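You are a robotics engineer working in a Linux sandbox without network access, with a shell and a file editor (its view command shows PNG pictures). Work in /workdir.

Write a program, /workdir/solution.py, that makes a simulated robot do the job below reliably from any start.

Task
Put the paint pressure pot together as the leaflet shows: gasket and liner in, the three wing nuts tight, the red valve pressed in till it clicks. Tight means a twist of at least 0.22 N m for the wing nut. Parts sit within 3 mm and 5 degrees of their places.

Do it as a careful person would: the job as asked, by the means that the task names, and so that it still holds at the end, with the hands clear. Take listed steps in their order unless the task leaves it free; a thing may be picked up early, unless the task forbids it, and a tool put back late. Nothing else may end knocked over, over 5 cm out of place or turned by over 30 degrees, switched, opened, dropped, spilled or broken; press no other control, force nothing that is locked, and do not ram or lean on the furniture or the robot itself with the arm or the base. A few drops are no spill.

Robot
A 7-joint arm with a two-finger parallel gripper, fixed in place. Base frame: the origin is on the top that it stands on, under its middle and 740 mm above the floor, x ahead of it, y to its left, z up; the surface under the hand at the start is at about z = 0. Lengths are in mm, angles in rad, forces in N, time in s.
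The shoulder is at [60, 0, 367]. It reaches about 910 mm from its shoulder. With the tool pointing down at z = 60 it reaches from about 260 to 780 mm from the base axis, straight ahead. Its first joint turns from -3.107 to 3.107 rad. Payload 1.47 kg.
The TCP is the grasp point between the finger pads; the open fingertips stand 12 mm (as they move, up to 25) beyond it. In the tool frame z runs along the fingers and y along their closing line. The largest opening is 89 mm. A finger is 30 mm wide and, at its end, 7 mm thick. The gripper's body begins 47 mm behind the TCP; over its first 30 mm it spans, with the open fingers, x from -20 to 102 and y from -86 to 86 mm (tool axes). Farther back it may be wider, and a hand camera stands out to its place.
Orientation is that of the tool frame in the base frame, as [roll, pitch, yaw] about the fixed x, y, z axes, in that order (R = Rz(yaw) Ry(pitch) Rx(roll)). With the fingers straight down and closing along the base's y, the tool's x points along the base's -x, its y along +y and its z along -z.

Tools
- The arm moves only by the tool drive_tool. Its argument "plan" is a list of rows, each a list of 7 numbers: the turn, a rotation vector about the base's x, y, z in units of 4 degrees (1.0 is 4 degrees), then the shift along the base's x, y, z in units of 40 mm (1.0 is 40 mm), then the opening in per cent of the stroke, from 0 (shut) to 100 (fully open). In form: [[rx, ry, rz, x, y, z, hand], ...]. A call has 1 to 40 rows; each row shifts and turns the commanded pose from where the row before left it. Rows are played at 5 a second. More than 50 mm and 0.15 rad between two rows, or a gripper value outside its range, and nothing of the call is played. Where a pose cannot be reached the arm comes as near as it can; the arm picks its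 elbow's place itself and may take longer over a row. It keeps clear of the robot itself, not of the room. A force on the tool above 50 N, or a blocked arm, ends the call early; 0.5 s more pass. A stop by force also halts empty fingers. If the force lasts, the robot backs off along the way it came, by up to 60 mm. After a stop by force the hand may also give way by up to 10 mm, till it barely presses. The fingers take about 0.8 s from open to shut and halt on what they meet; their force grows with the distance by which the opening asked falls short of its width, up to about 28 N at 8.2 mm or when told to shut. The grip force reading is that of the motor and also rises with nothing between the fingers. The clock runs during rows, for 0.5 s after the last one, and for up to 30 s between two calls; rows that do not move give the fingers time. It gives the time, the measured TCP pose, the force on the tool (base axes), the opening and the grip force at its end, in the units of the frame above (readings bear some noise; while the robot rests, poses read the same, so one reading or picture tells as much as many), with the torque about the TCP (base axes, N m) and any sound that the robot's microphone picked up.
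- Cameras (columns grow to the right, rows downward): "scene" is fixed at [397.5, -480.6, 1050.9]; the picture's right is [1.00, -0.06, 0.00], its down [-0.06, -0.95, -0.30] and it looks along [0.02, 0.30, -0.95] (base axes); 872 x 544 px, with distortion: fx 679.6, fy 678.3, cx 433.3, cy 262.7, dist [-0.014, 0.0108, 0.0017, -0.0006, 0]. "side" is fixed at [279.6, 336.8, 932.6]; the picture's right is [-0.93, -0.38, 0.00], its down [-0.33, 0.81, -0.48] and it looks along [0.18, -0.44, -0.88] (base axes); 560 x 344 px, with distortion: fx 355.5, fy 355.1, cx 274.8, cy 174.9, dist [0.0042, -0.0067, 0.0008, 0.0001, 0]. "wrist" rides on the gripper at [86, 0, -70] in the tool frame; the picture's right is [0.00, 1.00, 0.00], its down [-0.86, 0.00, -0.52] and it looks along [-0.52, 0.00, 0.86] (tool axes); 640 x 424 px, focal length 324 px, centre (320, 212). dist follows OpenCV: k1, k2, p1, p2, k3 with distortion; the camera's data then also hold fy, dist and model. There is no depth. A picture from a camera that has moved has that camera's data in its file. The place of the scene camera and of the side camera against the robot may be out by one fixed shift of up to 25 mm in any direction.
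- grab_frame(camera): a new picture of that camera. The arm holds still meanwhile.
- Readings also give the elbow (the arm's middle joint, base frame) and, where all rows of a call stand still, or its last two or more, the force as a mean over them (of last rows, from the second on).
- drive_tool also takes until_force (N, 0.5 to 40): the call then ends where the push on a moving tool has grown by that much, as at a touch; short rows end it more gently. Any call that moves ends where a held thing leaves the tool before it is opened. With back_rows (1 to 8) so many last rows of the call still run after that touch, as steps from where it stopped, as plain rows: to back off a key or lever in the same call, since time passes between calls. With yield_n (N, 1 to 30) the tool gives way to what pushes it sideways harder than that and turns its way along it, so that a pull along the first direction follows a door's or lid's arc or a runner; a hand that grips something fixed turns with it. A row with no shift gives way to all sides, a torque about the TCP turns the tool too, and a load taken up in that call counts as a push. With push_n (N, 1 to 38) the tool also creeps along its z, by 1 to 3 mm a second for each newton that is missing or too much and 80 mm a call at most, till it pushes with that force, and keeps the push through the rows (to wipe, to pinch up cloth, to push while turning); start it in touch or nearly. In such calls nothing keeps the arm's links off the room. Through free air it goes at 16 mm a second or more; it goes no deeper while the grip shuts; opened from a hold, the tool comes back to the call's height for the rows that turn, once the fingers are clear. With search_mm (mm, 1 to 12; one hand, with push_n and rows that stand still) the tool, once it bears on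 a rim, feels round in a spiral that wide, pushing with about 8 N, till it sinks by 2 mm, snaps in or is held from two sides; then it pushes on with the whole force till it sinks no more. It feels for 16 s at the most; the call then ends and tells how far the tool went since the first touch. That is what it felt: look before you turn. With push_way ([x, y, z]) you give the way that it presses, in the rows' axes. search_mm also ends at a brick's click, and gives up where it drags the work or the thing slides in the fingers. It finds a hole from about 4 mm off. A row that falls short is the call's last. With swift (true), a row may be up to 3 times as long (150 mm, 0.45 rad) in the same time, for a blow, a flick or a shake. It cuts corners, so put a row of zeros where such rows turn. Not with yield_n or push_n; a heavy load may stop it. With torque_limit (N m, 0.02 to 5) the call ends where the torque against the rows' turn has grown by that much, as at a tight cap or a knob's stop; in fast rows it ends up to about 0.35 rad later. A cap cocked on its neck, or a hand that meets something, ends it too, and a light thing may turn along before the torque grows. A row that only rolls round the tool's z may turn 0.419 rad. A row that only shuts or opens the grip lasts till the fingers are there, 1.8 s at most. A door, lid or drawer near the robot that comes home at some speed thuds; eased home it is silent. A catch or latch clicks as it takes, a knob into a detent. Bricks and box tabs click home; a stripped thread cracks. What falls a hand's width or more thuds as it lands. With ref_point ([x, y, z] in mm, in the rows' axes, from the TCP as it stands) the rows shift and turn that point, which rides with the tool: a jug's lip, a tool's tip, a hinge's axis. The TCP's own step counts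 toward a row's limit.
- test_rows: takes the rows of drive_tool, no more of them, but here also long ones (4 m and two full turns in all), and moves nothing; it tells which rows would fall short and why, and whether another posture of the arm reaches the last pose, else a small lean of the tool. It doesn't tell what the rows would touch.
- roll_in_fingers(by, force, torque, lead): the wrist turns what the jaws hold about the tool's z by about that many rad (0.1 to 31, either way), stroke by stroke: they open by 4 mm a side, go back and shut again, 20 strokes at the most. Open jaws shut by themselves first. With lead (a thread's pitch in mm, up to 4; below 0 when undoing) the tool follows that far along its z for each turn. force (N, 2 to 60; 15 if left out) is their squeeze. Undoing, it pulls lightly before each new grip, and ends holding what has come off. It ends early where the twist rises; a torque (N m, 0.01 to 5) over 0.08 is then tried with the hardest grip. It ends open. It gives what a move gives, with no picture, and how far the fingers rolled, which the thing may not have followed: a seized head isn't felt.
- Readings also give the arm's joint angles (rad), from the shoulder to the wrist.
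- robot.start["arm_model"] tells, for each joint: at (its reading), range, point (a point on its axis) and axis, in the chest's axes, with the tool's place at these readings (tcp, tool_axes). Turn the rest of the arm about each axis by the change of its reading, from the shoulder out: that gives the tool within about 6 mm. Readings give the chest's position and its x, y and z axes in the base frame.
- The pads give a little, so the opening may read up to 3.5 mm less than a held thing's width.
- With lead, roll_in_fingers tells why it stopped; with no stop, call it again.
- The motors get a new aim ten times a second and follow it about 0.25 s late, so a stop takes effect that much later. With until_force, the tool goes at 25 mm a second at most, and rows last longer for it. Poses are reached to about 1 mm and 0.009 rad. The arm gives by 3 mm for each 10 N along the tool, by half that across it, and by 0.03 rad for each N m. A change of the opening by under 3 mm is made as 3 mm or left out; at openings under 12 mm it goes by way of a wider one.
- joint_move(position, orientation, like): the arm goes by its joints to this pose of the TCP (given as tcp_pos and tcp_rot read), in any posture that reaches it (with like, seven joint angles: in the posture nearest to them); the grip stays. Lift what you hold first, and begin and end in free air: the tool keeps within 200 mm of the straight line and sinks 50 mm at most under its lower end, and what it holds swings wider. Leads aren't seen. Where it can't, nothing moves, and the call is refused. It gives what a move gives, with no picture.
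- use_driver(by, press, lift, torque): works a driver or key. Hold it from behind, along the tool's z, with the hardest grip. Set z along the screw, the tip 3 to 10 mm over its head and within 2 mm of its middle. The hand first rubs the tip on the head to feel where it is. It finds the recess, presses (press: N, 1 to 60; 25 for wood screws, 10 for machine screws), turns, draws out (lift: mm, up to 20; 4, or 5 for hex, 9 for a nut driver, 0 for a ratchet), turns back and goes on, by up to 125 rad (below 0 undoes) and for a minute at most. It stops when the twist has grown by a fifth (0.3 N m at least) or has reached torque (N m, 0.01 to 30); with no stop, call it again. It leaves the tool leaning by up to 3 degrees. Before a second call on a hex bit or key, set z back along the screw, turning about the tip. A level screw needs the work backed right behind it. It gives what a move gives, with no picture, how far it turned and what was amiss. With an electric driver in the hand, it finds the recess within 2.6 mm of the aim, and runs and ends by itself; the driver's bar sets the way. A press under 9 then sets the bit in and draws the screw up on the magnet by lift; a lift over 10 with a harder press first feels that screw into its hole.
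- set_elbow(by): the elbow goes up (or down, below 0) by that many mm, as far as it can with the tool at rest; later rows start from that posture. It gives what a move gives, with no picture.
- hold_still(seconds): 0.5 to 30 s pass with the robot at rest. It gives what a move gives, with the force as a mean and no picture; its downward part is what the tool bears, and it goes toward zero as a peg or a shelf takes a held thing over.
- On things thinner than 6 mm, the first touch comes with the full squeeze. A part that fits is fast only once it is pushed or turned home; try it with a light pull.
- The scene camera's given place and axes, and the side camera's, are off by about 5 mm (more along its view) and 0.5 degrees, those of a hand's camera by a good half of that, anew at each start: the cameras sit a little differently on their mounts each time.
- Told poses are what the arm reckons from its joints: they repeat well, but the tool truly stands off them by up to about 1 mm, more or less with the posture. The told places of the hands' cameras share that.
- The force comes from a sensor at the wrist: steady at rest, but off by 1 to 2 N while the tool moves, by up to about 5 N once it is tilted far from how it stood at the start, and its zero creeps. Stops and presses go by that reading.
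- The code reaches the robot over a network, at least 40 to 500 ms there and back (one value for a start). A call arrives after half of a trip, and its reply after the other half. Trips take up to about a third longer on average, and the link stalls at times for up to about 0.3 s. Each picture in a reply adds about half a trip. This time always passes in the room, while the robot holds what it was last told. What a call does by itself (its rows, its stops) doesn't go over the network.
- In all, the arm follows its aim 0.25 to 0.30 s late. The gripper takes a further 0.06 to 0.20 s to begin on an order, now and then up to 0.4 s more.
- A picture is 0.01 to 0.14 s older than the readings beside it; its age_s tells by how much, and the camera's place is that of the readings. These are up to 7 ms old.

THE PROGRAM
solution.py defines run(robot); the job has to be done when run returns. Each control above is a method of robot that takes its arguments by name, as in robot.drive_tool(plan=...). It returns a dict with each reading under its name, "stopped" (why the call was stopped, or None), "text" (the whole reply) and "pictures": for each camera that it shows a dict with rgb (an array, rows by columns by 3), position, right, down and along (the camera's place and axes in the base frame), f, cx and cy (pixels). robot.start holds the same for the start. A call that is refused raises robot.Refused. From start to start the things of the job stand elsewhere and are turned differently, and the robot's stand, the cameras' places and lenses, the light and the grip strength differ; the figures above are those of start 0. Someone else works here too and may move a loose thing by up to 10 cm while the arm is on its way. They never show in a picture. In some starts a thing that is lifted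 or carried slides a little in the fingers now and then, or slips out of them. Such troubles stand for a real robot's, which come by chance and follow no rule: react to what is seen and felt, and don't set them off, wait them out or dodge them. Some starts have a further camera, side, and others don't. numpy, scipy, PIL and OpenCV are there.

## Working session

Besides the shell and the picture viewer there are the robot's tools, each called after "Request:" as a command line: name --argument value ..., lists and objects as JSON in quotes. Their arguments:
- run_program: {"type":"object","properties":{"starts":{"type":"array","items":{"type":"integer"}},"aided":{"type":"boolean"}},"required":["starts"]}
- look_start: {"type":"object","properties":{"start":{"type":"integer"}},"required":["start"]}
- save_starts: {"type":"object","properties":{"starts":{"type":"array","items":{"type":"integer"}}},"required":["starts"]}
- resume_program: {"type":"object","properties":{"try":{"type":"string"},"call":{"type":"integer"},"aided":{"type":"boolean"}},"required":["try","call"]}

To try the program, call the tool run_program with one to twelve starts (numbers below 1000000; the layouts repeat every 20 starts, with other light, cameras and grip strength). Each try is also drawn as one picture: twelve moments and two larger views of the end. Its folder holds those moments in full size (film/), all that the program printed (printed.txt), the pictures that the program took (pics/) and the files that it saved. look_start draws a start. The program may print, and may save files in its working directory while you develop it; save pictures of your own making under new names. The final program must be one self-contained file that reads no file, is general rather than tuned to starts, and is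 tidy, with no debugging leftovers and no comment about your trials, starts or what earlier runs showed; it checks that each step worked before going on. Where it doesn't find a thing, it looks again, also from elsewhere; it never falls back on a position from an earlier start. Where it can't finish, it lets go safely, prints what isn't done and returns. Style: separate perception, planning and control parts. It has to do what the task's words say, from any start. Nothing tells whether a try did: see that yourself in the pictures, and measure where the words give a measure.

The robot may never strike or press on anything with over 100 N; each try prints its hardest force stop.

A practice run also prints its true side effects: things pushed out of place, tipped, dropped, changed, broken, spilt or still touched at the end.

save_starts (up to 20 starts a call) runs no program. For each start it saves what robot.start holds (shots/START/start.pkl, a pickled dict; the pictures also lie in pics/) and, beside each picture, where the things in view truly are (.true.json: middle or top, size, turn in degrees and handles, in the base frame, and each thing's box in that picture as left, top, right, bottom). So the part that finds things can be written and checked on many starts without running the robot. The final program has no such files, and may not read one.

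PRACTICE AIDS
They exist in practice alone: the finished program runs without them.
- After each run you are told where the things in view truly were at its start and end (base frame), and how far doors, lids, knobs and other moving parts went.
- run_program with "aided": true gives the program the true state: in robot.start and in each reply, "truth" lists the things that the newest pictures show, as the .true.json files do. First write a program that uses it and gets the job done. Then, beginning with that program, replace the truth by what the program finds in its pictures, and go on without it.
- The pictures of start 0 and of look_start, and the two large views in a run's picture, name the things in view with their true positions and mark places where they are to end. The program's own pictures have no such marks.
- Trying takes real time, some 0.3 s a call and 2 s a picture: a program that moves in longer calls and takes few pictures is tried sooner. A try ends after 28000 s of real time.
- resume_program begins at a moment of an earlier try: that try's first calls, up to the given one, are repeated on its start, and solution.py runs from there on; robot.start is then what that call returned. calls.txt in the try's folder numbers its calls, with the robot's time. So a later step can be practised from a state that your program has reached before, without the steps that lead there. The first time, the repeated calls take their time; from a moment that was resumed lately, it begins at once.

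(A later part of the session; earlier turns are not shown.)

View /workdir/tmp/a.jpg

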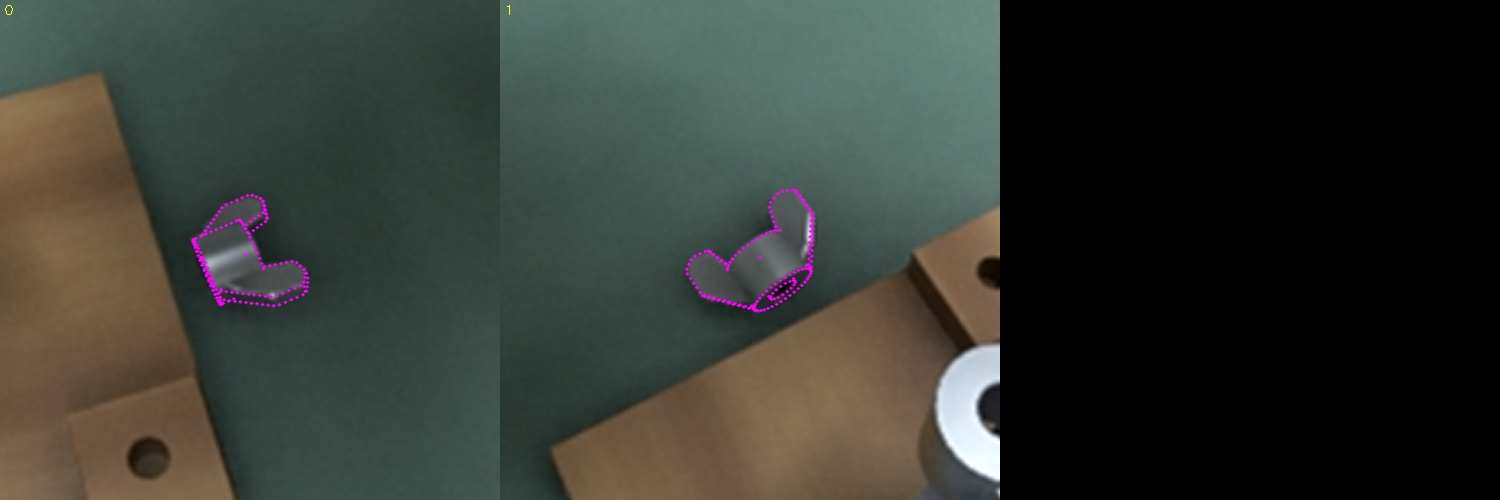

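```bash
cd /workdir; ls; wc src/*.py; cat src/00_head.py src/10_shapes.py src/15_hand.py
```

```text
__pycache__
dev
pics
runs
shots
solution.py
src
start0
tmp
  122   428  3436 src/00_head.py
  263  1750 14111 src/10_shapes.py
   32   217  1519 src/15_hand.py
  374  2558 21619 src/20_see.py
  124   812  6831 src/25_bench.py
  346  2645 20677 src/30_plan.py
   98   424  4237 src/40_control.py
  367  1535 15989 src/50_job.py
 1726 10369 88419 total
"""Assembles the paint pressure pot: gasket, liner, lid, three wing nuts, relief valve.

The file has five parts: geometry and part models, perception, planning, control, and the job.
Lengths are in mm, angles in rad, forces in N; a pose is a 4 x 4 matrix in the base frame.
"""
import contextlib
import functools
import itertools
from dataclasses import dataclass

import cv2
import numpy as np
from scipy import ndimage
from scipy.spatial import ConvexHull, cKDTree
from scipy.spatial.transform import Rotation

# ======================================================================================
# Geometry
# ======================================================================================

DEG = np.pi / 180
EX, EY, EZ = np.eye(3)


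def unit(v):
    v = np.asarray(v, float)
    return v / np.maximum(np.linalg.norm(v, axis=-1, keepdims=True), 1e-9)


def norm(v):
    return np.linalg.norm(v, axis=-1)


def wrap(angle, period=2 * np.pi):
    return (angle + period / 2) % period - period / 2


def heading(angle):
    return np.array([np.cos(angle), np.sin(angle), 0.0])


def rot(vector):
    return cv2.Rodrigues(np.asarray(vector, float))[0]


def rotvec(matrix):
    return Rotation.from_matrix(matrix).as_rotvec()


def angle_between(a, b):
    return np.arccos(np.clip(np.sum(unit(a) * unit(b), axis=-1), -1, 1))


def swing(a, b):
    """The smallest rotation that turns direction a into direction b."""
    axis = np.cross(a, b)
    if norm(axis) < 1e-6:
        axis = np.cross(a, EX if abs(a[0]) < 0.9 else EY)
    return rot(unit(axis) * angle_between(a, b))


def pose(position=(0, 0, 0), rotation=(EX, EY, EZ)):
    matrix = np.zeros(np.broadcast_shapes(np.shape(position)[:-1], np.shape(rotation)[:-2]) + (4, 4))
    matrix[..., :3, 3], matrix[..., :3, :3], matrix[..., 3, 3] = position, rotation, 1
    return matrix


def spin(angle):
    return pose(rotation=rot(EZ * angle))


def inverse(frame):
    return pose(-frame[:3, :3].T @ frame[:3, 3], frame[:3, :3].T)


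def apply(frame, points):
    """Points given in a frame (or in each of several frames), as they lie in its parent."""
    origin = frame[:3, 3] if frame.ndim == 2 else frame[:, None, :3, 3]
    return np.asarray(points) @ frame[..., :3, :3].swapaxes(-1, -2) + origin


def shifted(frame, shift):
    return pose(frame[..., :3, 3] + shift, frame[..., :3, :3])


def turned(frame, rotation, pivot):
    """The frame after a rotation about a point, both given in the frame's parent."""
    return pose(pivot - rotation @ pivot, rotation) @ frame


def between(a, b, share):
    turn = rotvec(b[:3, :3] @ a[:3, :3].T)
    return pose(a[:3, 3] + share * (b[:3, 3] - a[:3, 3]), rot(share * turn) @ a[:3, :3])


def gap(a, b):
    """Distance and angle between two poses."""
    return norm(a[:3, 3] - b[:3, 3]), norm(rotvec(a[:3, :3] @ b[:3, :3].T))


def tilt(frame):
    return angle_between(frame[..., :3, 2], EZ)


def grid(*axes):
    return np.stack(np.meshgrid(*axes, indexing="ij"), -1).reshape(-1, len(axes))


def fractions(length, step):
    count = max(1, int(round(length / step)))
    return (np.arange(count) + 0.5) / count


def spread(index, count):
    """So many entries, taken evenly from a list of indices."""
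    return index[np.arange(count) * len(index) // count] if len(index) else np.zeros(count, int)


def thinned(points, cell):
    return points[np.unique(np.rint(points / cell), axis=0, return_index=True)[1]]


# ======================================================================================
# Models of the things on the bench
# ======================================================================================

MAT, WOOD, BLUE, RED, BRASS, GREY, BLACK, PRINT = range(8)
EDGE_SAMPLES, FACE_SAMPLES, RIM_SAMPLES = 80, 25, 25


def polygon_distance(corners, points):
    """Signed distance of plane points from a polygon, below 0 inside."""
    x, y = points[:, 0], points[:, 1]
    nearest, inside = np.full(len(x), np.inf, np.float32), np.zeros(len(x), bool)
    for (ax, ay), (bx, by) in zip(corners.tolist(), np.roll(corners, -1, 0).tolist()):
        dx, dy = bx - ax, by - ay
        t = np.clip(((x - ax) * dx + (y - ay) * dy) / (dx * dx + dy * dy), 0, 1)
        nearest = np.minimum(nearest, (x - ax - t * dx) ** 2 + (y - ay - t * dy) ** 2)
        if dy:
            inside ^= ((ay > y) != (by > y)) & (x < ax + (y - ay) * dx / dy)
    return np.sqrt(nearest) * np.where(inside, -1, 1)


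class Solid:
    """A plane outline (anticlockwise) swept into a body of one colour.

    edges() yields rows of point, tangent, the two faces' normals and whether they form a crease;
    faces() yields rows of point and normal.
    """

    def __init__(self, outline, colour, frame=None):
        self.outline, self.colour = np.array(outline, float), colour
        self.frame = np.eye(4) if frame is None else frame
        self.sides = np.roll(self.outline, -1, 0) - self.outline
        self.normals = unit(self.sides[:, ::-1] * [1, -1])
        self.creases = angle_between(self.normals, np.roll(self.normals, 1, 0)) > 50 * DEG


class Lathe(Solid):
    """An outline of (radius, height) turned about z."""

    def distance(self, points):
        past_axis = self.outline - np.outer(self.outline[:, 0] == 0, (20, 0))
        return polygon_distance(past_axis, np.c_[np.hypot(points[:, 0], points[:, 1]), points[:, 2]])

    @staticmethod
    def _at(pair, angle):
        return pair[0] * np.cos(angle), pair[0] * np.sin(angle), pair[1]

    def edges(self, step):
        at, half = self._at, np.pi / 48
        for i, (corner, side, normal) in enumerate(zip(self.outline, self.sides, self.normals)):
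            if corner[0] > 0:
                for a in 2 * np.pi * fractions(max(2 * np.pi * corner[0], 14 * step), step):
                    yield (*at(corner, a), -np.sin(a), np.cos(a), 0, *at(self.normals[i - 1], a), *at(normal, a),
                           self.creases[i])
            if side[1] and corner[0] + side[0] / 2 > 0:
                for t, a in itertools.product(fractions(norm(side), step), np.arange(48) * 2 * half):
                    yield (*at(corner + t * side, a), *at((-normal[1], normal[0]), a), *at(normal, a - half),
                           *at(normal, a + half), False)

    def faces(self, step):
        for corner, side, normal in zip(self.outline, self.sides, self.normals):
            for point in corner + np.outer(fractions(norm(side), step), side):
                if point[0] > 0:
                    for a in 2 * np.pi * fractions(2 * np.pi * point[0], step):
                        yield *self._at(point, a), *self._at(normal, a)


class Prism(Solid):
    """An outline of (x, z) drawn out evenly to both sides along y."""

    def __init__(self, outline, width, colour, frame=None):
        super().__init__(outline, colour, frame)
        self.half = width / 2

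    def distance(self, points):
        a, b = polygon_distance(self.outline, points[:, [0, 2]]), np.abs(points[:, 1]) - self.half
        return np.hypot(np.maximum(a, 0), np.maximum(b, 0)) + np.minimum(np.maximum(a, b), 0)

    def _across(self, step):
        return self.half * (2 * fractions(2 * self.half, step) - 1)

    def edges(self, step):
        for i, (corner, side, (nx, nz)) in enumerate(zip(self.outline, self.sides, self.normals)):
            mx, mz = self.normals[i - 1]
            for y in self._across(step):
                yield corner[0], y, corner[1], 0, 1, 0, mx, 0, mz, nx, 0, nz, self.creases[i]
            for (x, z), sign in itertools.product(corner + np.outer(fractions(norm(side), step), side), (-1, 1)):
                yield x, sign * self.half, z, -nz, 0, nx, nx, 0, nz, 0, sign, 0, True

    def faces(self, step):
        for corner, side, (nx, nz) in zip(self.outline, self.sides, self.normals):
            for t, y in itertools.product(fractions(norm(side), step), self._across(step)):
                yield corner[0] + t * side[0], y, corner[1] + t * side[1], nx, 0, nz
        low, size = self.outline.min(0), np.ptp(self.outline, axis=0)
        flat = low + size * grid(fractions(size[0], step), fractions(size[1], step))
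        for (x, z), sign in itertools.product(flat[polygon_distance(self.outline, flat) < 0], (-1, 1)):
            yield x, sign * self.half, z, 0, sign, 0


def tube(inner, outer, bottom, top, colour, frame=None):
    return Lathe([(inner, bottom), (outer, bottom), (outer, top), (inner, top)], colour, frame)


def block(x0, x1, width, bottom, top, colour, frame=None):
    return Prism([(x0, bottom), (x1, bottom), (x1, top), (x0, top)], width, colour, frame)


class Model:
    """A rigid thing: samples of its edges and faces, and a grid of distances from it.

    Its own z is its axis, and it looks the same after a turn by `period` about it (0: any turn).
    `tilts` are the angles of that axis from the vertical at which it may come to rest.
    """

    def __init__(self, name, solids, period, step, tilts=(), shiny=False):
        self.name, self.solids, self.step, self.shiny = name, solids, step, shiny
        self.period, self.tilts, self.colour = period * DEG, np.array(tilts) * DEG, solids[0].colour
        edges = np.vstack([self._placed(solid, solid.edges(step), 3) for solid in solids])
        faces = [self._placed(solid, solid.faces(1.5 * step), 1) for solid in solids]
        self.points, self.tangents, self.left, self.right = (edges[:, i:i + 3] for i in (0, 3, 6, 9))
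        self.crease = edges[:, 12] > 0
        self.skin, self.skin_normals = np.hsplit(np.vstack(faces), 2)
        self.skin_colours = np.concatenate([np.full(len(f), solid.colour) for f, solid in zip(faces, solids)])
        self.hull = thinned(np.vstack([self.points[self.crease], self.skin]), 2 * step)
        coloured = self.skin[self.skin_colours == self.colour]
        self.patch_middle, self.patch = coloured.mean(0), np.sqrt(coloured.var(0).sum())
        self.low, self.high = self.points.min(0), self.points.max(0)
        self.middle = EZ * (self.low[2] + self.high[2]) / 2
        self.radius = norm(self.points - self.middle).max()
        self.cell = 0.4 * step
        self.origin = self.low - 10 * self.cell
        axes = [np.arange(a, b + 10 * self.cell, self.cell) for a, b in zip(self.origin, self.high)]
        self.field = self._exact_distance(grid(*axes), solids).reshape([len(a) for a in axes])
        self._templates = {}

    @staticmethod
    def _exact_distance(points, solids):
        each = (solid.distance(apply(inverse(solid.frame), points).astype(np.float32)) for solid in solids)
        return functools.reduce(np.minimum, each, np.full(len(points), np.inf)).astype(np.float32)

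    def _placed(self, solid, rows, directions):
        """A solid's samples in the model's frame, less those buried in the other solids."""
        rows = np.array(list(rows), float)
        rows[:, :3] = apply(solid.frame, rows[:, :3])
        for i in range(3, 3 + 3 * directions, 3):
            rows[:, i:i + 3] = rows[:, i:i + 3] @ solid.frame[:3, :3].T
        return rows[self._exact_distance(rows[:, :3], [s for s in self.solids if s is not solid]) > -0.05]

    def distance(self, points):
        cells = (points - self.origin) / self.cell
        within = np.clip(cells, 0, np.array(self.field.shape) - 1)
        near = ndimage.map_coordinates(self.field, within.T, order=1)
        beyond = norm(cells - within) * self.cell
        return np.where(beyond > 0, np.sqrt(near ** 2 + beyond ** 2 + 18 * self.cell * beyond), near)

    def _hides(self, points, eye):
        """Whether the model stands between each of the points and the eye (all in its frame)."""
        starts = ((points - self.origin) / self.cell + 0.5).astype(np.float32).T
        rays, hidden = unit(eye - points).astype(np.float32).T, np.zeros(len(points), bool)
        gone, live = np.full(len(points), 2, np.float32), np.arange(len(points))
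        while len(live):
            cells = (starts[:, live] + gone[live] * rays[:, live]).astype(np.intp)
            room = self.field.ravel()[np.ravel_multi_index(cells, self.field.shape, mode="clip")] / self.cell
            hidden[live] = room < -0.2
            gone[live] += np.maximum(room, 1)
            live = live[(room >= -0.2) & (gone[live] < 2 * self.radius / self.cell)]
        return hidden

    def visible_edges(self, eye):
        sight = eye - self.points
        left, right = np.sum(sight * self.left, 1) > 0, np.sum(sight * self.right, 1) > 0
        index = np.flatnonzero((left != right) | (left & self.crease))
        lifted = self.points[index] + 0.7 * self.cell * unit(self.left[index] + self.right[index])
        return index[~self._hides(lifted, eye)]

    def visible_skin(self, eye):
        index = np.flatnonzero(np.sum(unit(eye - self.skin) * self.skin_normals, 1) > 0.4)
        return index[~self._hides(self.skin[index] + 0.7 * self.cell * self.skin_normals[index], eye)]

    def template(self, direction):
        """Rows of point, tangent and colour as seen from about that direction: edges, faces, and a rim around."""
        if direction not in self._templates:
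            eye = self.middle + unit(direction) * (250 + 2 * self.radius)
            edges, skin = spread(self.visible_edges(eye), EDGE_SAMPLES), spread(self.visible_skin(eye), FACE_SAMPLES)
            rays = unit(self.points[edges] - eye)
            aside = 0.2 * self.radius * unit(np.cross(rays, self.tangents[edges]))
            rim = np.vstack([self.points[edges] + aside, self.points[edges] - aside])
            behind = eye + unit(rim - eye) * (norm(eye - self.middle) + self.radius)
            rim = rim[spread(np.flatnonzero(~self._hides(behind, eye)), RIM_SAMPLES)]
            self._templates[direction] = np.vstack([
                np.c_[self.points[edges], self.tangents[edges], np.zeros(len(edges))],
                np.c_[self.skin[skin], self.skin_normals[skin], self.skin_colours[skin]],
                np.c_[rim, unit(rim), np.full(len(rim), self.colour)]]).astype(np.float32)
        return self._templates[direction]

    def rotations(self, tilts, step):
        """Rotations, about `step` apart, that give the axis these tilts."""
        spins = self.period * fractions(self.period, step)
        return np.array([rot(heading(2 * np.pi * share) * angle) @ rot(EZ * turn) for angle in tilts
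                         for share in fractions(2 * np.pi * np.sin(angle), step) for turn in spins])

    def resting(self, rotation):
        """The pose with this rotation that has the middle over the origin and the lowest point level with it."""
        x, y, _ = -rotation @ self.middle
        return pose((x, y, -(self.hull @ rotation[2]).min()), rotation)


@dataclass(eq=False)
class Thing:
    """A model at a pose, with the share (0 to 1) to which the pictures bore that out."""
    model: Model
    pose: np.ndarray
    support: float = 0.0

    @property
    def middle(self):
        return apply(self.pose, self.model.middle)

    @property
    def hull(self):
        return apply(self.pose, self.model.hull)

    def distance(self, points):
        return self.model.distance(apply(inverse(self.pose), points))


STUD_CIRCLE, STUD_TOP, LUG_HEIGHT, PITCH, BOARD_TOP = 58.0, 135.5, 21.9, 1.25, 8.0
SPOKES = [spin(angle * DEG) for angle in (90, 210, 330)]
STUDS = [spoke @ pose((STUD_CIRCLE, 0, 0)) for spoke in SPOKES]
WING = [(8.98, 0.3), (18.2, 11.7), (18.3, 19.6), (14.7, 21.8), (10.2, 20.7), (7.65, 12.6)]
LID_STAND = pose((0, 38, 77.6))

POT = Model("pot", [
    Lathe([(0, 0), (70, 0), (70, 12.5), (36, 12.5), (36, 84), (49, 84), (49, 91.7), (31, 91.7), (31, 17), (0, 17)],
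          BLUE),
    Lathe([(31, 91.7), (33.3, 91.7), (31.1, 95.8)], GREY),
    *(block(45, 66.7, 17.5, 85, 90.5, BLUE, spoke) for spoke in SPOKES),
    *(tube(0, 3.8, 90.5, STUD_TOP, GREY, stud) for stud in STUDS)], 120, 3.5)
GASKET = Model("gasket", [tube(33.9, 48, 0, 4.4, BLACK)], 0, 3, (10, 20, 30, 45))
LINER = Model("liner", [Lathe([(0, 0), (29.05, 0), (29.05, 90.5), (26.3, 90.5), (26.3, 3), (0, 3)], GREY)],
              0, 3, (12, 25, 80, 90, 100, 168, 180))
LID = Model("lid", [
    Lathe([(0, 18.8), (31.7, 18.8), (31.7, 0), (48, 0), (48, 5.9), (35, 5.9), (35, 18.9), (13, 23.5), (13, 38),
           (0, 38)], GREY),
    tube(5.5, 12.9, 38, 49.9, BRASS),
    tube(0, 3.45, -65, 18.8, GREY),
    *(block(33, 50, 11.7, 6, 16.6, GREY, spoke) for spoke in SPOKES),
    *(tube(4.4, 10.5, 0, LUG_HEIGHT, GREY, stud) for stud in STUDS)], 120, 3.5, range(15, 181, 15), shiny=True)
NUT = Model("wing nut", [tube(4, 9, 0, 12.8, GREY), Prism(WING, 3.5, GREY), Prism(WING, 3.5, GREY, spin(np.pi))],
            180, 1.5, (15, 30, 50, 70, 90, 110, 129), shiny=True)
VALVE = Model("valve", [
    Lathe([(0, 23), (9.8, 23), (9.8, 37.5), (7.5, 39.8), (0, 39.8)], RED),
    Lathe([(0, 0), (3.46, 0), (3.46, 10.4), (8.9, 10.4), (8.9, 23), (0, 23)], BRASS)], 0, 1.5, (15, 45, 70, 90, 110))
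LID_BOARD = Model("lid board", [
    block(-99.5, 99.5, 219, 0, 8, WOOD), block(-15, 15, 30, 8, 21, WOOD, pose((83, -5, 0))),
    tube(30.6, 42, -69.6, 0, GREY, LID_STAND)], 360, 5)
GASKET_BOARD = Model("gasket board", [
    block(-84.5, 84.5, 199, 0, 8, WOOD),
    *(block(x - 3.8, x + 3.8, 99.5, 8, 17, WOOD, pose((0, -45.7, 0))) for x in (-22, 22))], 360, 5)
LEAFLET = Model("leaflet", [Prism([(-97.2, 4.5), (70, 0), (54.8, 264.5)], 421, PRINT, spin(np.pi / 2))], 360, 12)
ROBOT_FOOT = Model("robot's foot", [
    block(-140, 130, 340, 55, 100, BLACK, pose((0, 40, 0))), tube(0, 130, 0, 55, GREY),
    tube(0, 63, 100, 300, GREY, pose((60, 0, 0)))], 360, 10)


# ---- the robot's hand, in the tool frame ----

STROKE, FINGER_WIDTH = 89.0, 31.0
CAMERA = pose((86, 0, -70), np.array([[0, 1, 0], [-0.8558, 0, -0.5173], [-0.5173, 0, 0.8558]]).T)


def fingertip(opening):
    """How far the fingertips stand beyond the TCP; the fingers ride on swinging links."""
    return np.sqrt(55 ** 2 - (opening / 2 - 9) ** 2) - 29.8


def finger_boxes(opening):
    """Both fingers as boxes, each given by its ranges in x, y and z."""
    tip, pad, half = fingertip(opening), opening / 2, FINGER_WIDTH / 2
    return [((-half, half), sorted((side * pad, side * (pad + thickness))), (tip - rear, tip - front))
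            for side in (-1, 1) for thickness, front, rear in ((7.5, 0, 17), (11.5, 17, 39), (20, 39, 50), (42, 50, 75))]


@functools.lru_cache(maxsize=None)
def hand_balls(opening):
    """Balls (rows of x, y, z and radius) that stand for the fingers, the gripper's body and the camera."""
    def filled(box, step, radius):
        return grid(*(np.linspace(low, high, int(np.ceil((high - low) / step)) + 1) for low, high in box), [radius])

    fingers = [filled(box, step, radius) - (0, 0, 1.5, 0) for box, (step, radius)
               in zip(finger_boxes(opening), itertools.cycle(((4.5, 1.5), (8, 2), (16, 3), (21, 5))))]
    return np.vstack([*fingers,
                      filled(((-10, 10), (-30, 30), (-70, -70)), 30, 24),
                      filled(((0, 0), (-22, 22), (-160, -105)), 60, 46),
                      filled(((50, 90), (-14, 14), (-84, -84)), 40, 32)])
```

```bash
cd /workdir; cat src/20_see.py src/25_bench.py
```

```text
# ======================================================================================
# Perception
# ======================================================================================

DIRECTIONS = 8
FAINT, POSSIBLE, LIKELY, SURE, CERTAIN = 0.3, 0.42, 0.52, 0.62, 0.72
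MAT_TINT = np.float32([-0.21, -0.12])
FREE = (30, 30, 30, 0.5, 0.5, 0.5)
LEVEL = (30, 30, 0.05, 1e-4, 1e-4, 0.5)
UPRIGHT = (30, 30, 30, 1e-4, 1e-4, 0.5)
IN_FINGERS = (3, 0.3, 2, 0.02, 0.1, 0.1)
BENCH = ((20, 960), (-800, 700))
LOW_LIFTS, HIGH_LIFTS = (0, 9, 18), (92, 101, 110, 119, 128)
STRAY, MAT_CELL = 140, 10


class Camera:
    """What is learnt about the hand camera: the error of its told place, and the mat's colour in it."""

    def __init__(self):
        self.error, self.mat = np.eye(4), None

    def learn_mat(self, views):
        tints = np.vstack([view.tint[::4, ::4].reshape(-1, 2) for view in views])
        self.mat = np.median(tints[(tints[:, 0] < -0.08) & (tints[:, 1] < 0.05)], 0)


class View:
    """One picture of the hand camera."""

    def __init__(self, picture, camera, tool, opening):
        axes = Rotation.from_matrix(np.c_[picture["right"], picture["down"], picture["along"]]).as_matrix()
        self.told, self.camera, self.tool, self.opening = pose(picture["position"], axes), camera, tool, opening
        self.focal, self.centre = picture["f"], np.array([picture["cx"], picture["cy"]]) - 0.5
        self.image = cv2.GaussianBlur(picture["rgb"].astype(np.float32), (0, 0), 0.7)
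        self.size = np.array(self.image.shape[1::-1])

    @property
    def frame(self):
        return self.told @ self.camera.error

    @property
    def eye(self):
        return self.frame[:3, 3]

    @property
    def tint(self):
        """Red and blue against green, as logarithms."""
        logs = np.log(self.image + 8)
        return logs[..., ::2] - logs[..., 1:2]

    def project(self, points):
        local = apply(inverse(self.frame), points)
        depth = np.maximum(local[..., 2], 10)
        return local[..., :2] * (self.focal / depth)[..., None] + self.centre, depth

    def shows(self, point, radius=0):
        pixel, depth = self.project(point)
        return depth > radius + 10 and np.all(np.abs(pixel - self.centre) < self.size / 2 + radius * self.focal / depth)

    def colours(self):
        """For each colour, the pixels that may be of it."""
        red, blue = np.moveaxis(self.tint - self.camera.mat + MAT_TINT, -1, 0)
        light = self.image[..., 1]
        neutral = (np.abs(red + 0.025) < 0.1) & (np.abs(blue + 0.02) < 0.1)
        kinds = {MAT: np.hypot(red - MAT_TINT[0], blue - MAT_TINT[1]) < 0.07,
                 WOOD: (np.abs(red - 0.24) < 0.14) & (np.abs(blue + 0.4) < 0.26),
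                 BLUE: (red < -0.05) & (blue > 0.04),
                 RED: (red > 0.3) & (red + blue > 0.2),
                 BRASS: (red < 0.7) & (blue < -0.35 - np.maximum(red, 0)),
                 GREY: neutral | (light > 240),
                 BLACK: neutral & (light < 0.9 * np.median(light[::4, ::4]))}
        inked = (cv2.morphologyEx(light, cv2.MORPH_BLACKHAT, np.ones((7, 7))) > 0.15 * light + 5).astype(np.float32)
        kinds[PRINT] = (kinds[GREY] | kinds[BLUE]) & (cv2.blur(inked, (41, 41)) > 0.02)
        return np.dstack([kinds[colour] for colour in sorted(kinds)])

    def misfit(self):
        """Per pixel, the distance (quarter pixels) from an edge of each direction, then 0 or 255 for each colour."""
        dx, dy = (cv2.Sobel(self.image, -1, *order, scale=1 / 8) for order in ((1, 0), (0, 1)))
        xx, yy, xy = (cv2.GaussianBlur((a * b).sum(-1), (3, 3), 0.6) for a, b in ((dx, dx), (dy, dy), (dx, dy)))
        strength, across = np.sqrt(np.hypot(xx - yy, 2 * xy)), np.arctan2(2 * xy, xx - yy) / 2
        floor = 1.2 + 2.5 * np.median(strength[::3, ::3])
        ridge = cv2.Canny(*((32 * strength * part(across)).astype(np.int16) for part in (np.cos, np.sin)),
                          32 * floor, 48 * floor, L2gradient=True) > 0
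        strength, across = strength[ridge], across[ridge]
        planes, cross = [], cv2.getStructuringElement(cv2.MORPH_CROSS, (3, 3))
        for i in range(DIRECTIONS):
            off = np.abs(wrap(across - i * np.pi / DIRECTIONS, np.pi))
            plane = np.full(ridge.shape, 255, np.uint8)
            plane[ridge] = np.where(off < 22 * DEG, np.clip(6 - 2 * strength / floor, 0, 4), 255)
            for _ in range(24):
                plane = cv2.min(plane, cv2.min(cv2.add(cv2.erode(plane, cross), 4), cv2.add(cv2.erode(plane, None), 6)))
            planes.append(plane)
        return np.dstack(planes + [np.where(self.colours, 0, 255).astype(np.uint8)])

    def cover(self, things):
        """Per pixel, the depth behind which these things or the fingers hide whatever is there."""
        depths = np.full(self.size[::-1], 1e6, np.float32)
        for thing in things:
            skin = apply(thing.pose, thing.model.skin)
            pixels, depth = self.project(skin[(skin[:, 2] > 10) | (thing.model.skin_colours != WOOD)])
            inside = np.all((pixels >= 0) & (pixels <= self.size - 1), 1) & (depth > 40)
            if inside.any():
                dots, (x, y) = np.full_like(depths, 1e6), np.rint(pixels[inside]).astype(int).T
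                np.minimum.at(dots, (y, x), depth[inside] + 2 * thing.model.step)
                width = int(0.75 * thing.model.step * self.focal / np.percentile(depth[inside], 10) + 1)
                depths = np.minimum(depths, cv2.erode(dots, np.ones((2 * width + 1,) * 2, np.uint8)))
        for box in finger_boxes(self.opening):
            corners = grid(*box)
            for part in (corners, corners[4:]):
                pixels, depth = self.project(apply(self.tool, part))
                mask = cv2.fillConvexPoly(np.zeros(depths.shape, np.uint8), cv2.convexHull(pixels.astype(np.int32)), 1)
                np.minimum(depths, depth.max(), out=depths, where=cv2.dilate(mask, None, iterations=3) > 0)
        return depths

    def depths_of_level(self, height):
        """Per pixel, the depth at which its ray comes down to that height."""
        x, y = ((np.arange(size) - centre) / self.focal for size, centre in zip(self.size, self.centre))
        right, down, along, above = self.frame[2]
        return (height - above) / np.minimum(right * x + down * y[:, None] + along, -0.01)

    def unhidden(self, cover, pixels, depth):
        x, y = np.moveaxis(np.clip(np.rint(pixels), 0, self.size - 1).astype(int), -1, 0)
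        return np.all((pixels > 3) & (pixels < self.size - 4), -1) & (depth < cover[y, x])

    def normals(self, points, tangents):
        along = unit(self.project(points + 0.1 * tangents)[0] - self.project(points)[0])
        return along[..., ::-1] * [1, -1]

    def nearest_edges(self, pixels, normals, reach):
        """How far along each normal the likeliest edge lies, and a weight for it."""
        steps, profile = np.arange(-reach - 1, reach + 1.01, 0.5), 0
        line = (pixels[:, None] + steps[:, None] * normals[:, None]).astype(np.float32)
        for aside in (-0.7, 0.7):
            beside = line + (aside * normals[:, None, ::-1] * [1, -1]).astype(np.float32)
            profile = profile + cv2.remap(self.image, beside, None, cv2.INTER_CUBIC, borderMode=cv2.BORDER_REPLICATE)
        slope, steps = norm(profile[:, 2:] - profile[:, :-2]) / 2, steps[2:-2]
        before, here, after = slope[:, :-2], slope[:, 1:-1], slope[:, 2:]
        merit = ((here >= before) & (here > after) & (here > 4)) * np.sqrt(here) * np.exp(-1.5 * (steps / reach) ** 2)
        best = np.arange(len(pixels)), merit.argmax(1)
        before, here, after = before[best], here[best], after[best]
        offsets = steps[best[1]] + 0.25 * (before - after) / np.minimum(before - 2 * here + after, -1e-6)
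        return offsets * (merit[best] > 0), np.minimum(1, here / 15) * (merit[best] > 0)


def around(point, span):
    """A square region, as ranges of x and y."""
    return [(centre - span, centre + span) for centre in point[:2]]


def direction_planes(normals):
    return np.rint(np.arctan2(normals[..., 1], normals[..., 0]) * DIRECTIONS / np.pi).astype(int) % DIRECTIONS


class Finder:
    """Fits models to a set of views in which some other things are already known."""

    def __init__(self, views, known):
        self.views, self.known = [(view, view.cover(known)) for view in views], known

    def _showing(self, model, middle):
        return [(view, cover) for view, cover in self.views if view.shows(middle, model.radius / 3)]

    @staticmethod
    def _edges(model, frame, view, cover):
        index = model.visible_edges(apply(inverse(frame), view.eye))
        return index[view.unhidden(cover, *view.project(apply(frame, model.points[index])))]

    @staticmethod
    def _true_coloured(model, frame, view, normals):
        """Which faces show their own colour, rather than mirror the bench."""
        sight, normals = unit(apply(frame, model.middle) - view.eye), normals @ frame[:3, :3].T
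        facing = normals @ sight
        return (facing < 0) & (sight[2] - 2 * facing * normals[:, 2] > -0.2) | (not model.shiny)

    def support(self, model, frame):
        """The share of the model's edges and colours that the views bear out at this pose."""
        found, sought = np.zeros(2), np.array([10.0, 2.0])
        for view, cover in self._showing(model, apply(frame, model.middle)):
            index = self._edges(model, frame, view, cover)
            points = apply(frame, model.points[index])
            x, y = np.rint(view.project(points)[0]).astype(int).T
            planes = direction_planes(view.normals(points, model.tangents[index] @ frame[:3, :3].T))
            edges = np.clip(1.5 - view.misfit[y, x, planes] / 8, 0, 1)
            left, right = (self._true_coloured(model, frame, view, side[index]) for side in (model.left, model.right))
            weights = np.where(left | right, 1, 0.3)
            index = model.visible_skin(apply(inverse(frame), view.eye))
            index = index[self._true_coloured(model, frame, view, model.skin_normals[index])]
            pixels, depth = view.project(apply(frame, model.skin[index]))
            seen = view.unhidden(cover, pixels, depth)
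            x, y = np.rint(pixels[seen]).astype(int).T
            colours = view.colours[y, x, model.skin_colours[index[seen]]]
            found += edges @ weights, colours.sum()
            sought += weights.sum(), len(colours)
        edges, colours = found / sought
        return edges * min(1.0, 0.4 + colours)

    def refine(self, model, start, reach, slack=FREE, axes=(EX, EY, EZ), calibrate=False):
        """Draws the model's edges onto the pictures' from up to `reach` mm off.

        `slack` is how far the pose may shift along the axes and turn about them. With `calibrate`, the camera's
        error is fitted too.
        """
        frame, views = start, self._showing(model, apply(start, model.middle))
        spreads, axes = np.r_[slack, np.repeat([4, 0.008], 3) * (1 if calibrate else 1e-5)], np.kron(np.eye(4), axes)
        stiffness = axes.T @ np.diag(4 / spreads ** 2) @ axes
        for turn, share in enumerate((1, 1, 0.7, 0.5, 0.3, 0.15, 0, 0)):
            if turn % 3 == 0:
                samples = [self._edges(model, frame, view, cover) for view, cover in views]
            rows = [self._equations(model, frame, view, index, share * reach)
                    for (view, _), index in zip(views, samples) if len(index)]
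            if not rows:
                return Thing(model, start)
            rows, camera, middle = np.vstack(rows), views[0][0].camera, apply(frame, model.middle)
            jacobian, (offsets, weights, scales), change = rows[:, :12], rows[:, 12:].T, np.zeros(12)
            strayed = np.r_[middle - apply(start, model.middle), rotvec(frame[:3, :3] @ start[:3, :3].T),
                            calibrate * camera.error[:3, 3], calibrate * rotvec(camera.error[:3, :3])]
            for _ in range(4):
                weighted = jacobian.T * weights / (1 + ((offsets - jacobian @ change) / scales) ** 2)
                change = np.linalg.solve(weighted @ jacobian + stiffness, weighted @ offsets - stiffness @ strayed)
            frame = shifted(turned(frame, rot(change[3:6]), middle), change[:3])
            if calibrate:
                camera.error = camera.error @ pose(change[6:9], rot(change[9:]))
        return Thing(model, frame, self.support(model, frame))

    @staticmethod
    def _equations(model, frame, view, index, reach):
        """Per edge sample: its motion across the edge with the pose and with the camera, offset, weight, scale."""
        points = apply(frame, model.points[index])
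        pixels, depth = view.project(points)
        normals = view.normals(points, model.tangents[index] @ frame[:3, :3].T)
        reach = np.clip(np.rint(reach * view.focal / depth.mean()), 2, 16)
        offsets, weights = view.nearest_edges(pixels, normals, reach)
        local = apply(inverse(view.frame), points)
        pull = np.c_[normals, -np.sum(normals * local[:, :2], 1) / depth] * (view.focal / depth)[:, None]
        shift = pull @ view.frame[:3, :3].T
        return np.c_[shift, np.cross(points - apply(frame, model.middle), shift), -pull, -np.cross(local, pull),
                     offsets, weights, np.full(len(index), reach / 4)]

    def _colour_peaks(self, model, region, height, count):
        """The places in a region (x and y ranges) where the views agree on a patch of the model's colour."""
        axes = [np.arange(low, high, model.patch / 4) for low, high in region]
        places = grid(*axes, [height])
        total, weight = np.zeros(len(places)), np.full(len(places), 0.5)
        for view, cover in self.views:
            pixels, depth = view.project(places)
            seen = np.flatnonzero(np.all((pixels > 0) & (pixels < view.size), 1))
            free, shares = cover > view.depths_of_level(height), []
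            sums = cv2.integral(np.dstack([view.colours[..., model.colour] & free, free]).astype(np.uint8))
            for scale in (1.1, 2.4):
                half = (scale * model.patch * view.focal / depth[seen])[:, None]
                (x0, y0), (x1, y1) = (np.clip(pixels[seen] + 1 + d, 0, view.size).astype(int).T for d in (-half, half))
                shares.append((sums[y1, x1] - sums[y0, x1] - sums[y1, x0] + sums[y0, x0]) / (2 * half) ** 2)
            (inner, open_inner), (outer, open_outer) = shares[0].T, shares[1].T
            excess = inner / (open_inner + 0.05) - 1.5 * outer / (open_outer + 0.05)
            total[seen] += open_inner * np.sqrt(np.maximum(excess, 0))
            weight[seen] += open_inner
        merit = (total / weight).reshape(len(axes[0]), -1)
        peaks = np.flatnonzero((merit == ndimage.maximum_filter(merit, 9)) & (merit > 0.08))
        return places[peaks[np.argsort(-merit.ravel()[peaks])][:count]] * [1, 1, 0]

    def evidence(self, model, frames, shifts, tolerance):
        """How strongly the views speak for each of the poses (columns) under each of the shifts (rows)."""
        total, middles = np.zeros((len(shifts), len(frames))), frames[:, :3] @ np.r_[model.middle, 1]
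        middle, axes = middles.mean(0), frames[:, :3, :3].transpose(0, 2, 1)
        for view, cover in self._showing(model, middle):
            directions = np.rint(4 * unit(np.einsum("nij,nj->ni", axes, view.eye - middles))).astype(int)
            samples = np.array([model.template(tuple(d)) for d in directions.tolist()])
            points = samples[..., :3] @ axes + frames[:, None, :3, 3]
            planes = direction_planes(view.normals(points, samples[..., 3:6] @ axes))
            planes[:, EDGE_SAMPLES:] = DIRECTIONS + samples[:, EDGE_SAMPLES:, 6]
            pixel, depth = view.project(middle)
            pixels = np.clip(np.rint(view.project(points)[0]), -200, view.size + 200).astype(int)
            moves = np.clip(np.rint(view.project(middle + shifts)[0] - pixel), -200, 200).astype(int)
            low, high = pixels.min((0, 1)) + moves.min(0), pixels.max((0, 1)) + moves.max(0) + 1
            (x0, y0), (x1, y1) = np.clip(low, 0, view.size), np.clip(high, 0, view.size)
            if x0 == x1 or y0 == y1:
                continue
            worth = 100 * np.clip(1 - np.arange(256) / 4 / min(1.5 + tolerance * view.focal / depth, 24), 0, 1) - 25
            table = np.zeros((*(high - low)[::-1], view.misfit.shape[2]), np.int8)
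            table[y0 - low[1]:y1 - low[1], x0 - low[0]:x1 - low[0]] = (
                cv2.LUT(view.misfit[y0:y1, x0:x1], worth.astype(np.int8)) * (cover[y0:y1, x0:x1, None] > depth))
            strides = np.array([1, table.shape[1]]) * table.shape[2]
            index = (pixels - low) @ strides + planes
            for row, move in zip(total, moves @ strides):
                found = table.take(index + move)
                row += found[:, :-RIM_SAMPLES].sum(1, dtype=np.int16) - found[:, -RIM_SAMPLES:].sum(1, dtype=np.int16)
        return total

    def _guesses(self, model, frames, span, lifts, count):
        """The best few unlike poses among these, each tried at the lifts and shifted sideways by up to `span`."""
        aside = np.linspace(-span, span, 13)
        frames, shifts = shifted(frames, EZ * np.mean(lifts)), grid(aside, aside, lifts - np.mean(lifts))
        evidence, guesses = self.evidence(model, frames, shifts, span / 4), []
        evidence = np.c_[evidence.max(0), shifts[evidence.argmax(0)]]
        frames[:, :3, 3] += evidence[:, 1:]
        while len(frames) and len(guesses) < count:
            best = evidence[:, 0].argmax()
            guesses.append((evidence[best, 0], frames[best]))
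            unlike = mismatch(model, frames, frames[best]) > 0.35 * model.radius
            frames, evidence = frames[unlike], evidence[unlike]
        return guesses

    def find(self, model, region, lifts=(0,), tilts=(0,), peaks=0, wanted=1):
        """Distinct fits of the model in a region, the best first; its lowest point is at about one of the lifts.

        It is sought at so many patches of its colour, or with no number given, all over the region.
        """
        resting = np.array([model.resting(r) for r in model.rotations(tilts, (10 if len(tilts) == 1 else 17) * DEG)])
        if peaks:
            height = np.median(lifts) + np.median(resting[:, 2] @ np.r_[model.patch_middle, 1])
            regions = [around(peak, 0.5 * model.radius) for peak in self._colour_peaks(model, region, height, peaks)]
        else:
            regions = [region]
        tile, guesses = min(model.radius, 160), []
        for area in regions:
            places = grid(*(low + (high - low) * fractions(high - low, tile) for low, high in area), [0])
            local = [guess for place in places for guess in self._guesses(model, pose(place) @ resting, 0.6 * tile, lifts, 6)]
            local.sort(key=lambda guess: -guess[0])
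            guesses += [(evidence * 0.9 ** rank, frame) for rank, (evidence, frame) in enumerate(local)]
        fits, slack = [], FREE if len(model.tilts) else LEVEL
        for _, guess in sorted(guesses, key=lambda guess: -guess[0])[:8 * wanted]:
            middle, sure = apply(guess, model.middle), [fit for fit in fits if fit.support > SURE]
            if len(sure) < wanted and all(norm(middle - fit.middle) > model.radius for fit in sure):
                nearby = pose(middle * [1, 1, 0]) @ resting
                nearby = nearby[turn_between(model, nearby, guess) < 22 * DEG]
                (_, guess), = self._guesses(model, nearby, 0.25 * tile, lifts, 1)
                fit = self.refine(model, guess, tile / 7, slack)
                fits += [] if self._clashes(fit) else [fit]
        return distinct(fits)

    def polish(self, fit):
        """A last, fine fit; it is taken as upright where the views bear that out about as well."""
        fit = self.refine(fit.model, fit.pose, 1)
        if tilt(fit.pose) > 35 * DEG:
            return fit
        upright = self.refine(fit.model, turned(fit.pose, swing(fit.pose[:3, 2], EZ), fit.middle), 2, UPRIGHT)
        return upright if tilt(fit.pose) * fit.model.radius < 1 or upright.support > fit.support - 0.01 else fit

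    def _clashes(self, fit):
        core = apply(fit.pose, fit.model.skin - 0.5 * fit.model.step * fit.model.skin_normals)
        return any(np.mean(thing.distance(core) < 0) > 0.3 for thing in self.known)


def credit(fit):
    """Support, less a little for tilt: of two poses that look alike, the upright one is likelier."""
    return fit.support - 0.03 * tilt(fit.pose)


def best_of(fits):
    return max(fits, key=credit)


def distinct(fits):
    """The fits, best first, less those that overlap a better one."""
    fits = sorted(fits, key=credit, reverse=True)
    return [fit for i, fit in enumerate(fits) if all(norm(fit.middle - f.middle) > fit.model.radius for f in fits[:i])]


def turn_between(model, frames, frame):
    """The angle between each of some poses and another one, given the model's symmetry."""
    r = frame[:3, :3].T @ frames[..., :3, :3]
    twist = np.arctan2(r[..., 1, 0] - r[..., 0, 1], r[..., 0, 0] + r[..., 1, 1])
    return np.hypot(np.arccos(np.clip(r[..., 2, 2], -1, 1)), wrap(twist, model.period) if model.period else 0)


def mismatch(model, frames, frame):
    """About how far the model's outline at each of some poses lies from that at another one."""
    shift = norm((frames - frame) @ np.r_[model.middle, 1])
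    return np.hypot(shift, 0.7 * model.radius * turn_between(model, frames, frame))


def aligned(frame, other, period):
    """A frame turned about its own z, by whole periods or (period 0) freely, to come nearest to another."""
    r = frame[:3, :3].T @ other[:3, :3]
    twist = np.arctan2(r[1, 0] - r[0, 1], r[0, 0] + r[1, 1])
    return frame @ spin(twist - wrap(twist, period) if period else twist)


def see_in_hand(view, model, held):
    """The fit, in the tool frame, of a part that the fingers are thought to hold at that pose."""
    finder, axes = Finder([view], []), view.tool[:3, :3].T
    expected = view.tool @ held
    fits = [finder.refine(model, expected, 1.5, IN_FINGERS, axes)]
    if fits[0].support < CERTAIN:
        pads = EZ * (fingertip(view.opening) - 10)
        starts = view.tool @ [turned(held, rot(EY * angle * DEG), pads) for angle in range(-30, 31, 5)]
        shifts = grid(np.arange(-10, 11), [0], np.arange(-6, 13, 3)) @ axes
        evidence = finder.evidence(model, starts, shifts, 1.5)
        for column in {len(starts) // 2, *np.argsort(-evidence.max(0))[:3]}:
            start = shifted(starts[column], shifts[evidence[:, column].argmax()])
            fits.append(finder.refine(model, start, 2.5, IN_FINGERS, axes))
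    fit = max(fits, key=lambda fit: fit.support - 0.45 * mismatch(model, fit.pose, expected) / model.radius)
    return Thing(model, inverse(view.tool) @ fit.pose, fit.support)


class Bench:
    """What is known of the bench: its bare mat, the fixtures, the pot, the parts on it and the loose ones."""

    def __init__(self):
        self.mat, self.pot = None, None
        self.fixtures, self.fitted, self.loose = [Thing(ROBOT_FOOT, pose(), 1)], [], []

    def things(self, *left_out):
        everything = (*self.fixtures, self.pot, *self.fitted, *self.loose)
        return [thing for thing in everything if thing and thing.support > POSSIBLE and thing not in left_out]

    def forget(self, thing):
        self.loose = [other for other in self.loose if other is not thing]

    def map_mat(self, views):
        """Notes the places where most views that show them show bare mat."""
        places = grid(*(np.arange(low, high, MAT_CELL) for low, high in BENCH), [0])
        votes = np.zeros(len(places))
        for view in views:
            pixels, depth = view.project(places)
            seen = view.unhidden(view.cover([]), pixels, depth)
            x, y = np.rint(pixels[seen]).astype(int).T
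            votes[seen] += cv2.blur(view.colours[..., MAT].astype(np.float32), (7, 7))[y, x] - 0.5
        bare = (votes > 0).reshape(len(np.unique(places[:, 0])), -1)
        self.mat = places[ndimage.binary_opening(bare, np.ones((5, 5))).ravel()]

    def seek(self, model, views, region=BENCH, wanted=1, left_out=()):
        """Fits of a model in a region of the bench, the best first: upright if that will do, else at any tilt."""
        finder = Finder(views, self.things(*left_out))
        if not len(model.tilts):
            return finder.find(model, region, peaks=3)
        fits = []
        for tilts in ([0], [0, *model.tilts]):
            if sum(fit.support > SURE for fit in fits) < wanted:
                fits = distinct(fits + finder.find(model, region, LOW_LIFTS, tilts, 12 if model is NUT else 4, wanted))
        return fits

    def note_loose(self, model, views, wanted=1):
        fits = self.seek(model, views, wanted=wanted)
        self.loose += [fit for fit in fits[:wanted + 1] if fit.support > FAINT]

    def note_on_pot(self, model, views):
        """Looks for a part that has fallen onto the pot or its foot."""
        finder = Finder(views, self.things())
        fits = self.seek(model, views, around(self.pot.middle, STRAY))
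        if not any(fit.support > LIKELY for fit in fits):
            fits += finder.find(model, around(self.pot.middle, 55), HIGH_LIFTS, [0, *model.tilts])
        self.loose += [fit for fit in distinct(fits)[:2] if fit.support > POSSIBLE]

    def calibrate(self, views):
        """Fits the pot and the camera's error together."""
        finder = Finder(views, [])
        for reach in (8, 3):
            self.pot = finder.refine(POT, self.pot.pose, reach, LEVEL, calibrate=True)

    def place_pot(self, views, search=False):
        """Follows the pot, with all that is on it, in new views; False if they do not show it."""
        pot = self.pot
        fit = Finder(views, self.things(pot)).refine(POT, pot.pose, 3, LEVEL)
        if search and fit.support < SURE:
            fit = best_of([fit, *self.seek(POT, views, around(fit.middle, 2 * STRAY), left_out=(pot, *self.fitted))])
        if fit.support > (FAINT if search else LIKELY):
            before, pot.pose = pot.pose, aligned(fit.pose, pot.pose, POT.period)
            for thing in self.fitted:
                thing.pose = pot.pose @ inverse(before) @ thing.pose
        return fit.support > LIKELY

    def place(self, thing, views):
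        """Fits a part, and the things beside it, to close views; it is sought farther off if it has gone."""
        for other in self.fixtures[1:] + self.loose:
            if other is not thing and other.distance(thing.middle[None])[0] < thing.model.radius + 40:
                slack = FREE if len(other.model.tilts) else LEVEL
                fit = Finder(views, self.things(other)).refine(other.model, other.pose, 3, slack)
                if fit.support > LIKELY or other in self.loose:
                    other.pose, other.support = fit.pose, fit.support
        model, finder = thing.model, Finder(views, self.things(thing))
        lifts = thing.hull[:, 2].min() + np.array([-6, 0, 6])
        fit = finder.refine(model, thing.pose, 3)
        for tilts in ([0], [0, *model.tilts]):
            if fit.support < CERTAIN:
                fit = best_of([fit, *finder.find(model, around(thing.middle, 1), lifts, tilts)])
        if fit.support < SURE:
            fit = best_of([fit, *self.seek(model, views, around(thing.middle, STRAY), left_out=(thing,))])
        fit = finder.polish(fit)
        thing.pose, thing.support = self.grounded(fit), fit.support
        self.loose = [other for other in self.loose
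                      if other is thing or other.support > LIKELY or norm(other.middle - thing.middle) > model.radius]

    def grounded(self, fit):
        """The pose of a fit, raised if it seems to be sunk into the mat or the top of a board."""
        low = fit.hull[fit.hull[:, 2].argmin()]
        boards = any(thing.distance(np.array([[*low[:2], BOARD_TOP / 2]]))[0] < -2 for thing in self.fixtures)
        sunk = BOARD_TOP * (boards and low[2] > BOARD_TOP / 2) - low[2]
        return shifted(fit.pose, EZ * np.clip(sunk, 0, 3))

    def still_there(self, thing, view):
        fit = Finder([view], self.things(thing)).refine(thing.model, thing.pose, 1.5, LEVEL)
        return fit.support > POSSIBLE and norm(fit.middle - thing.middle) < 2
```

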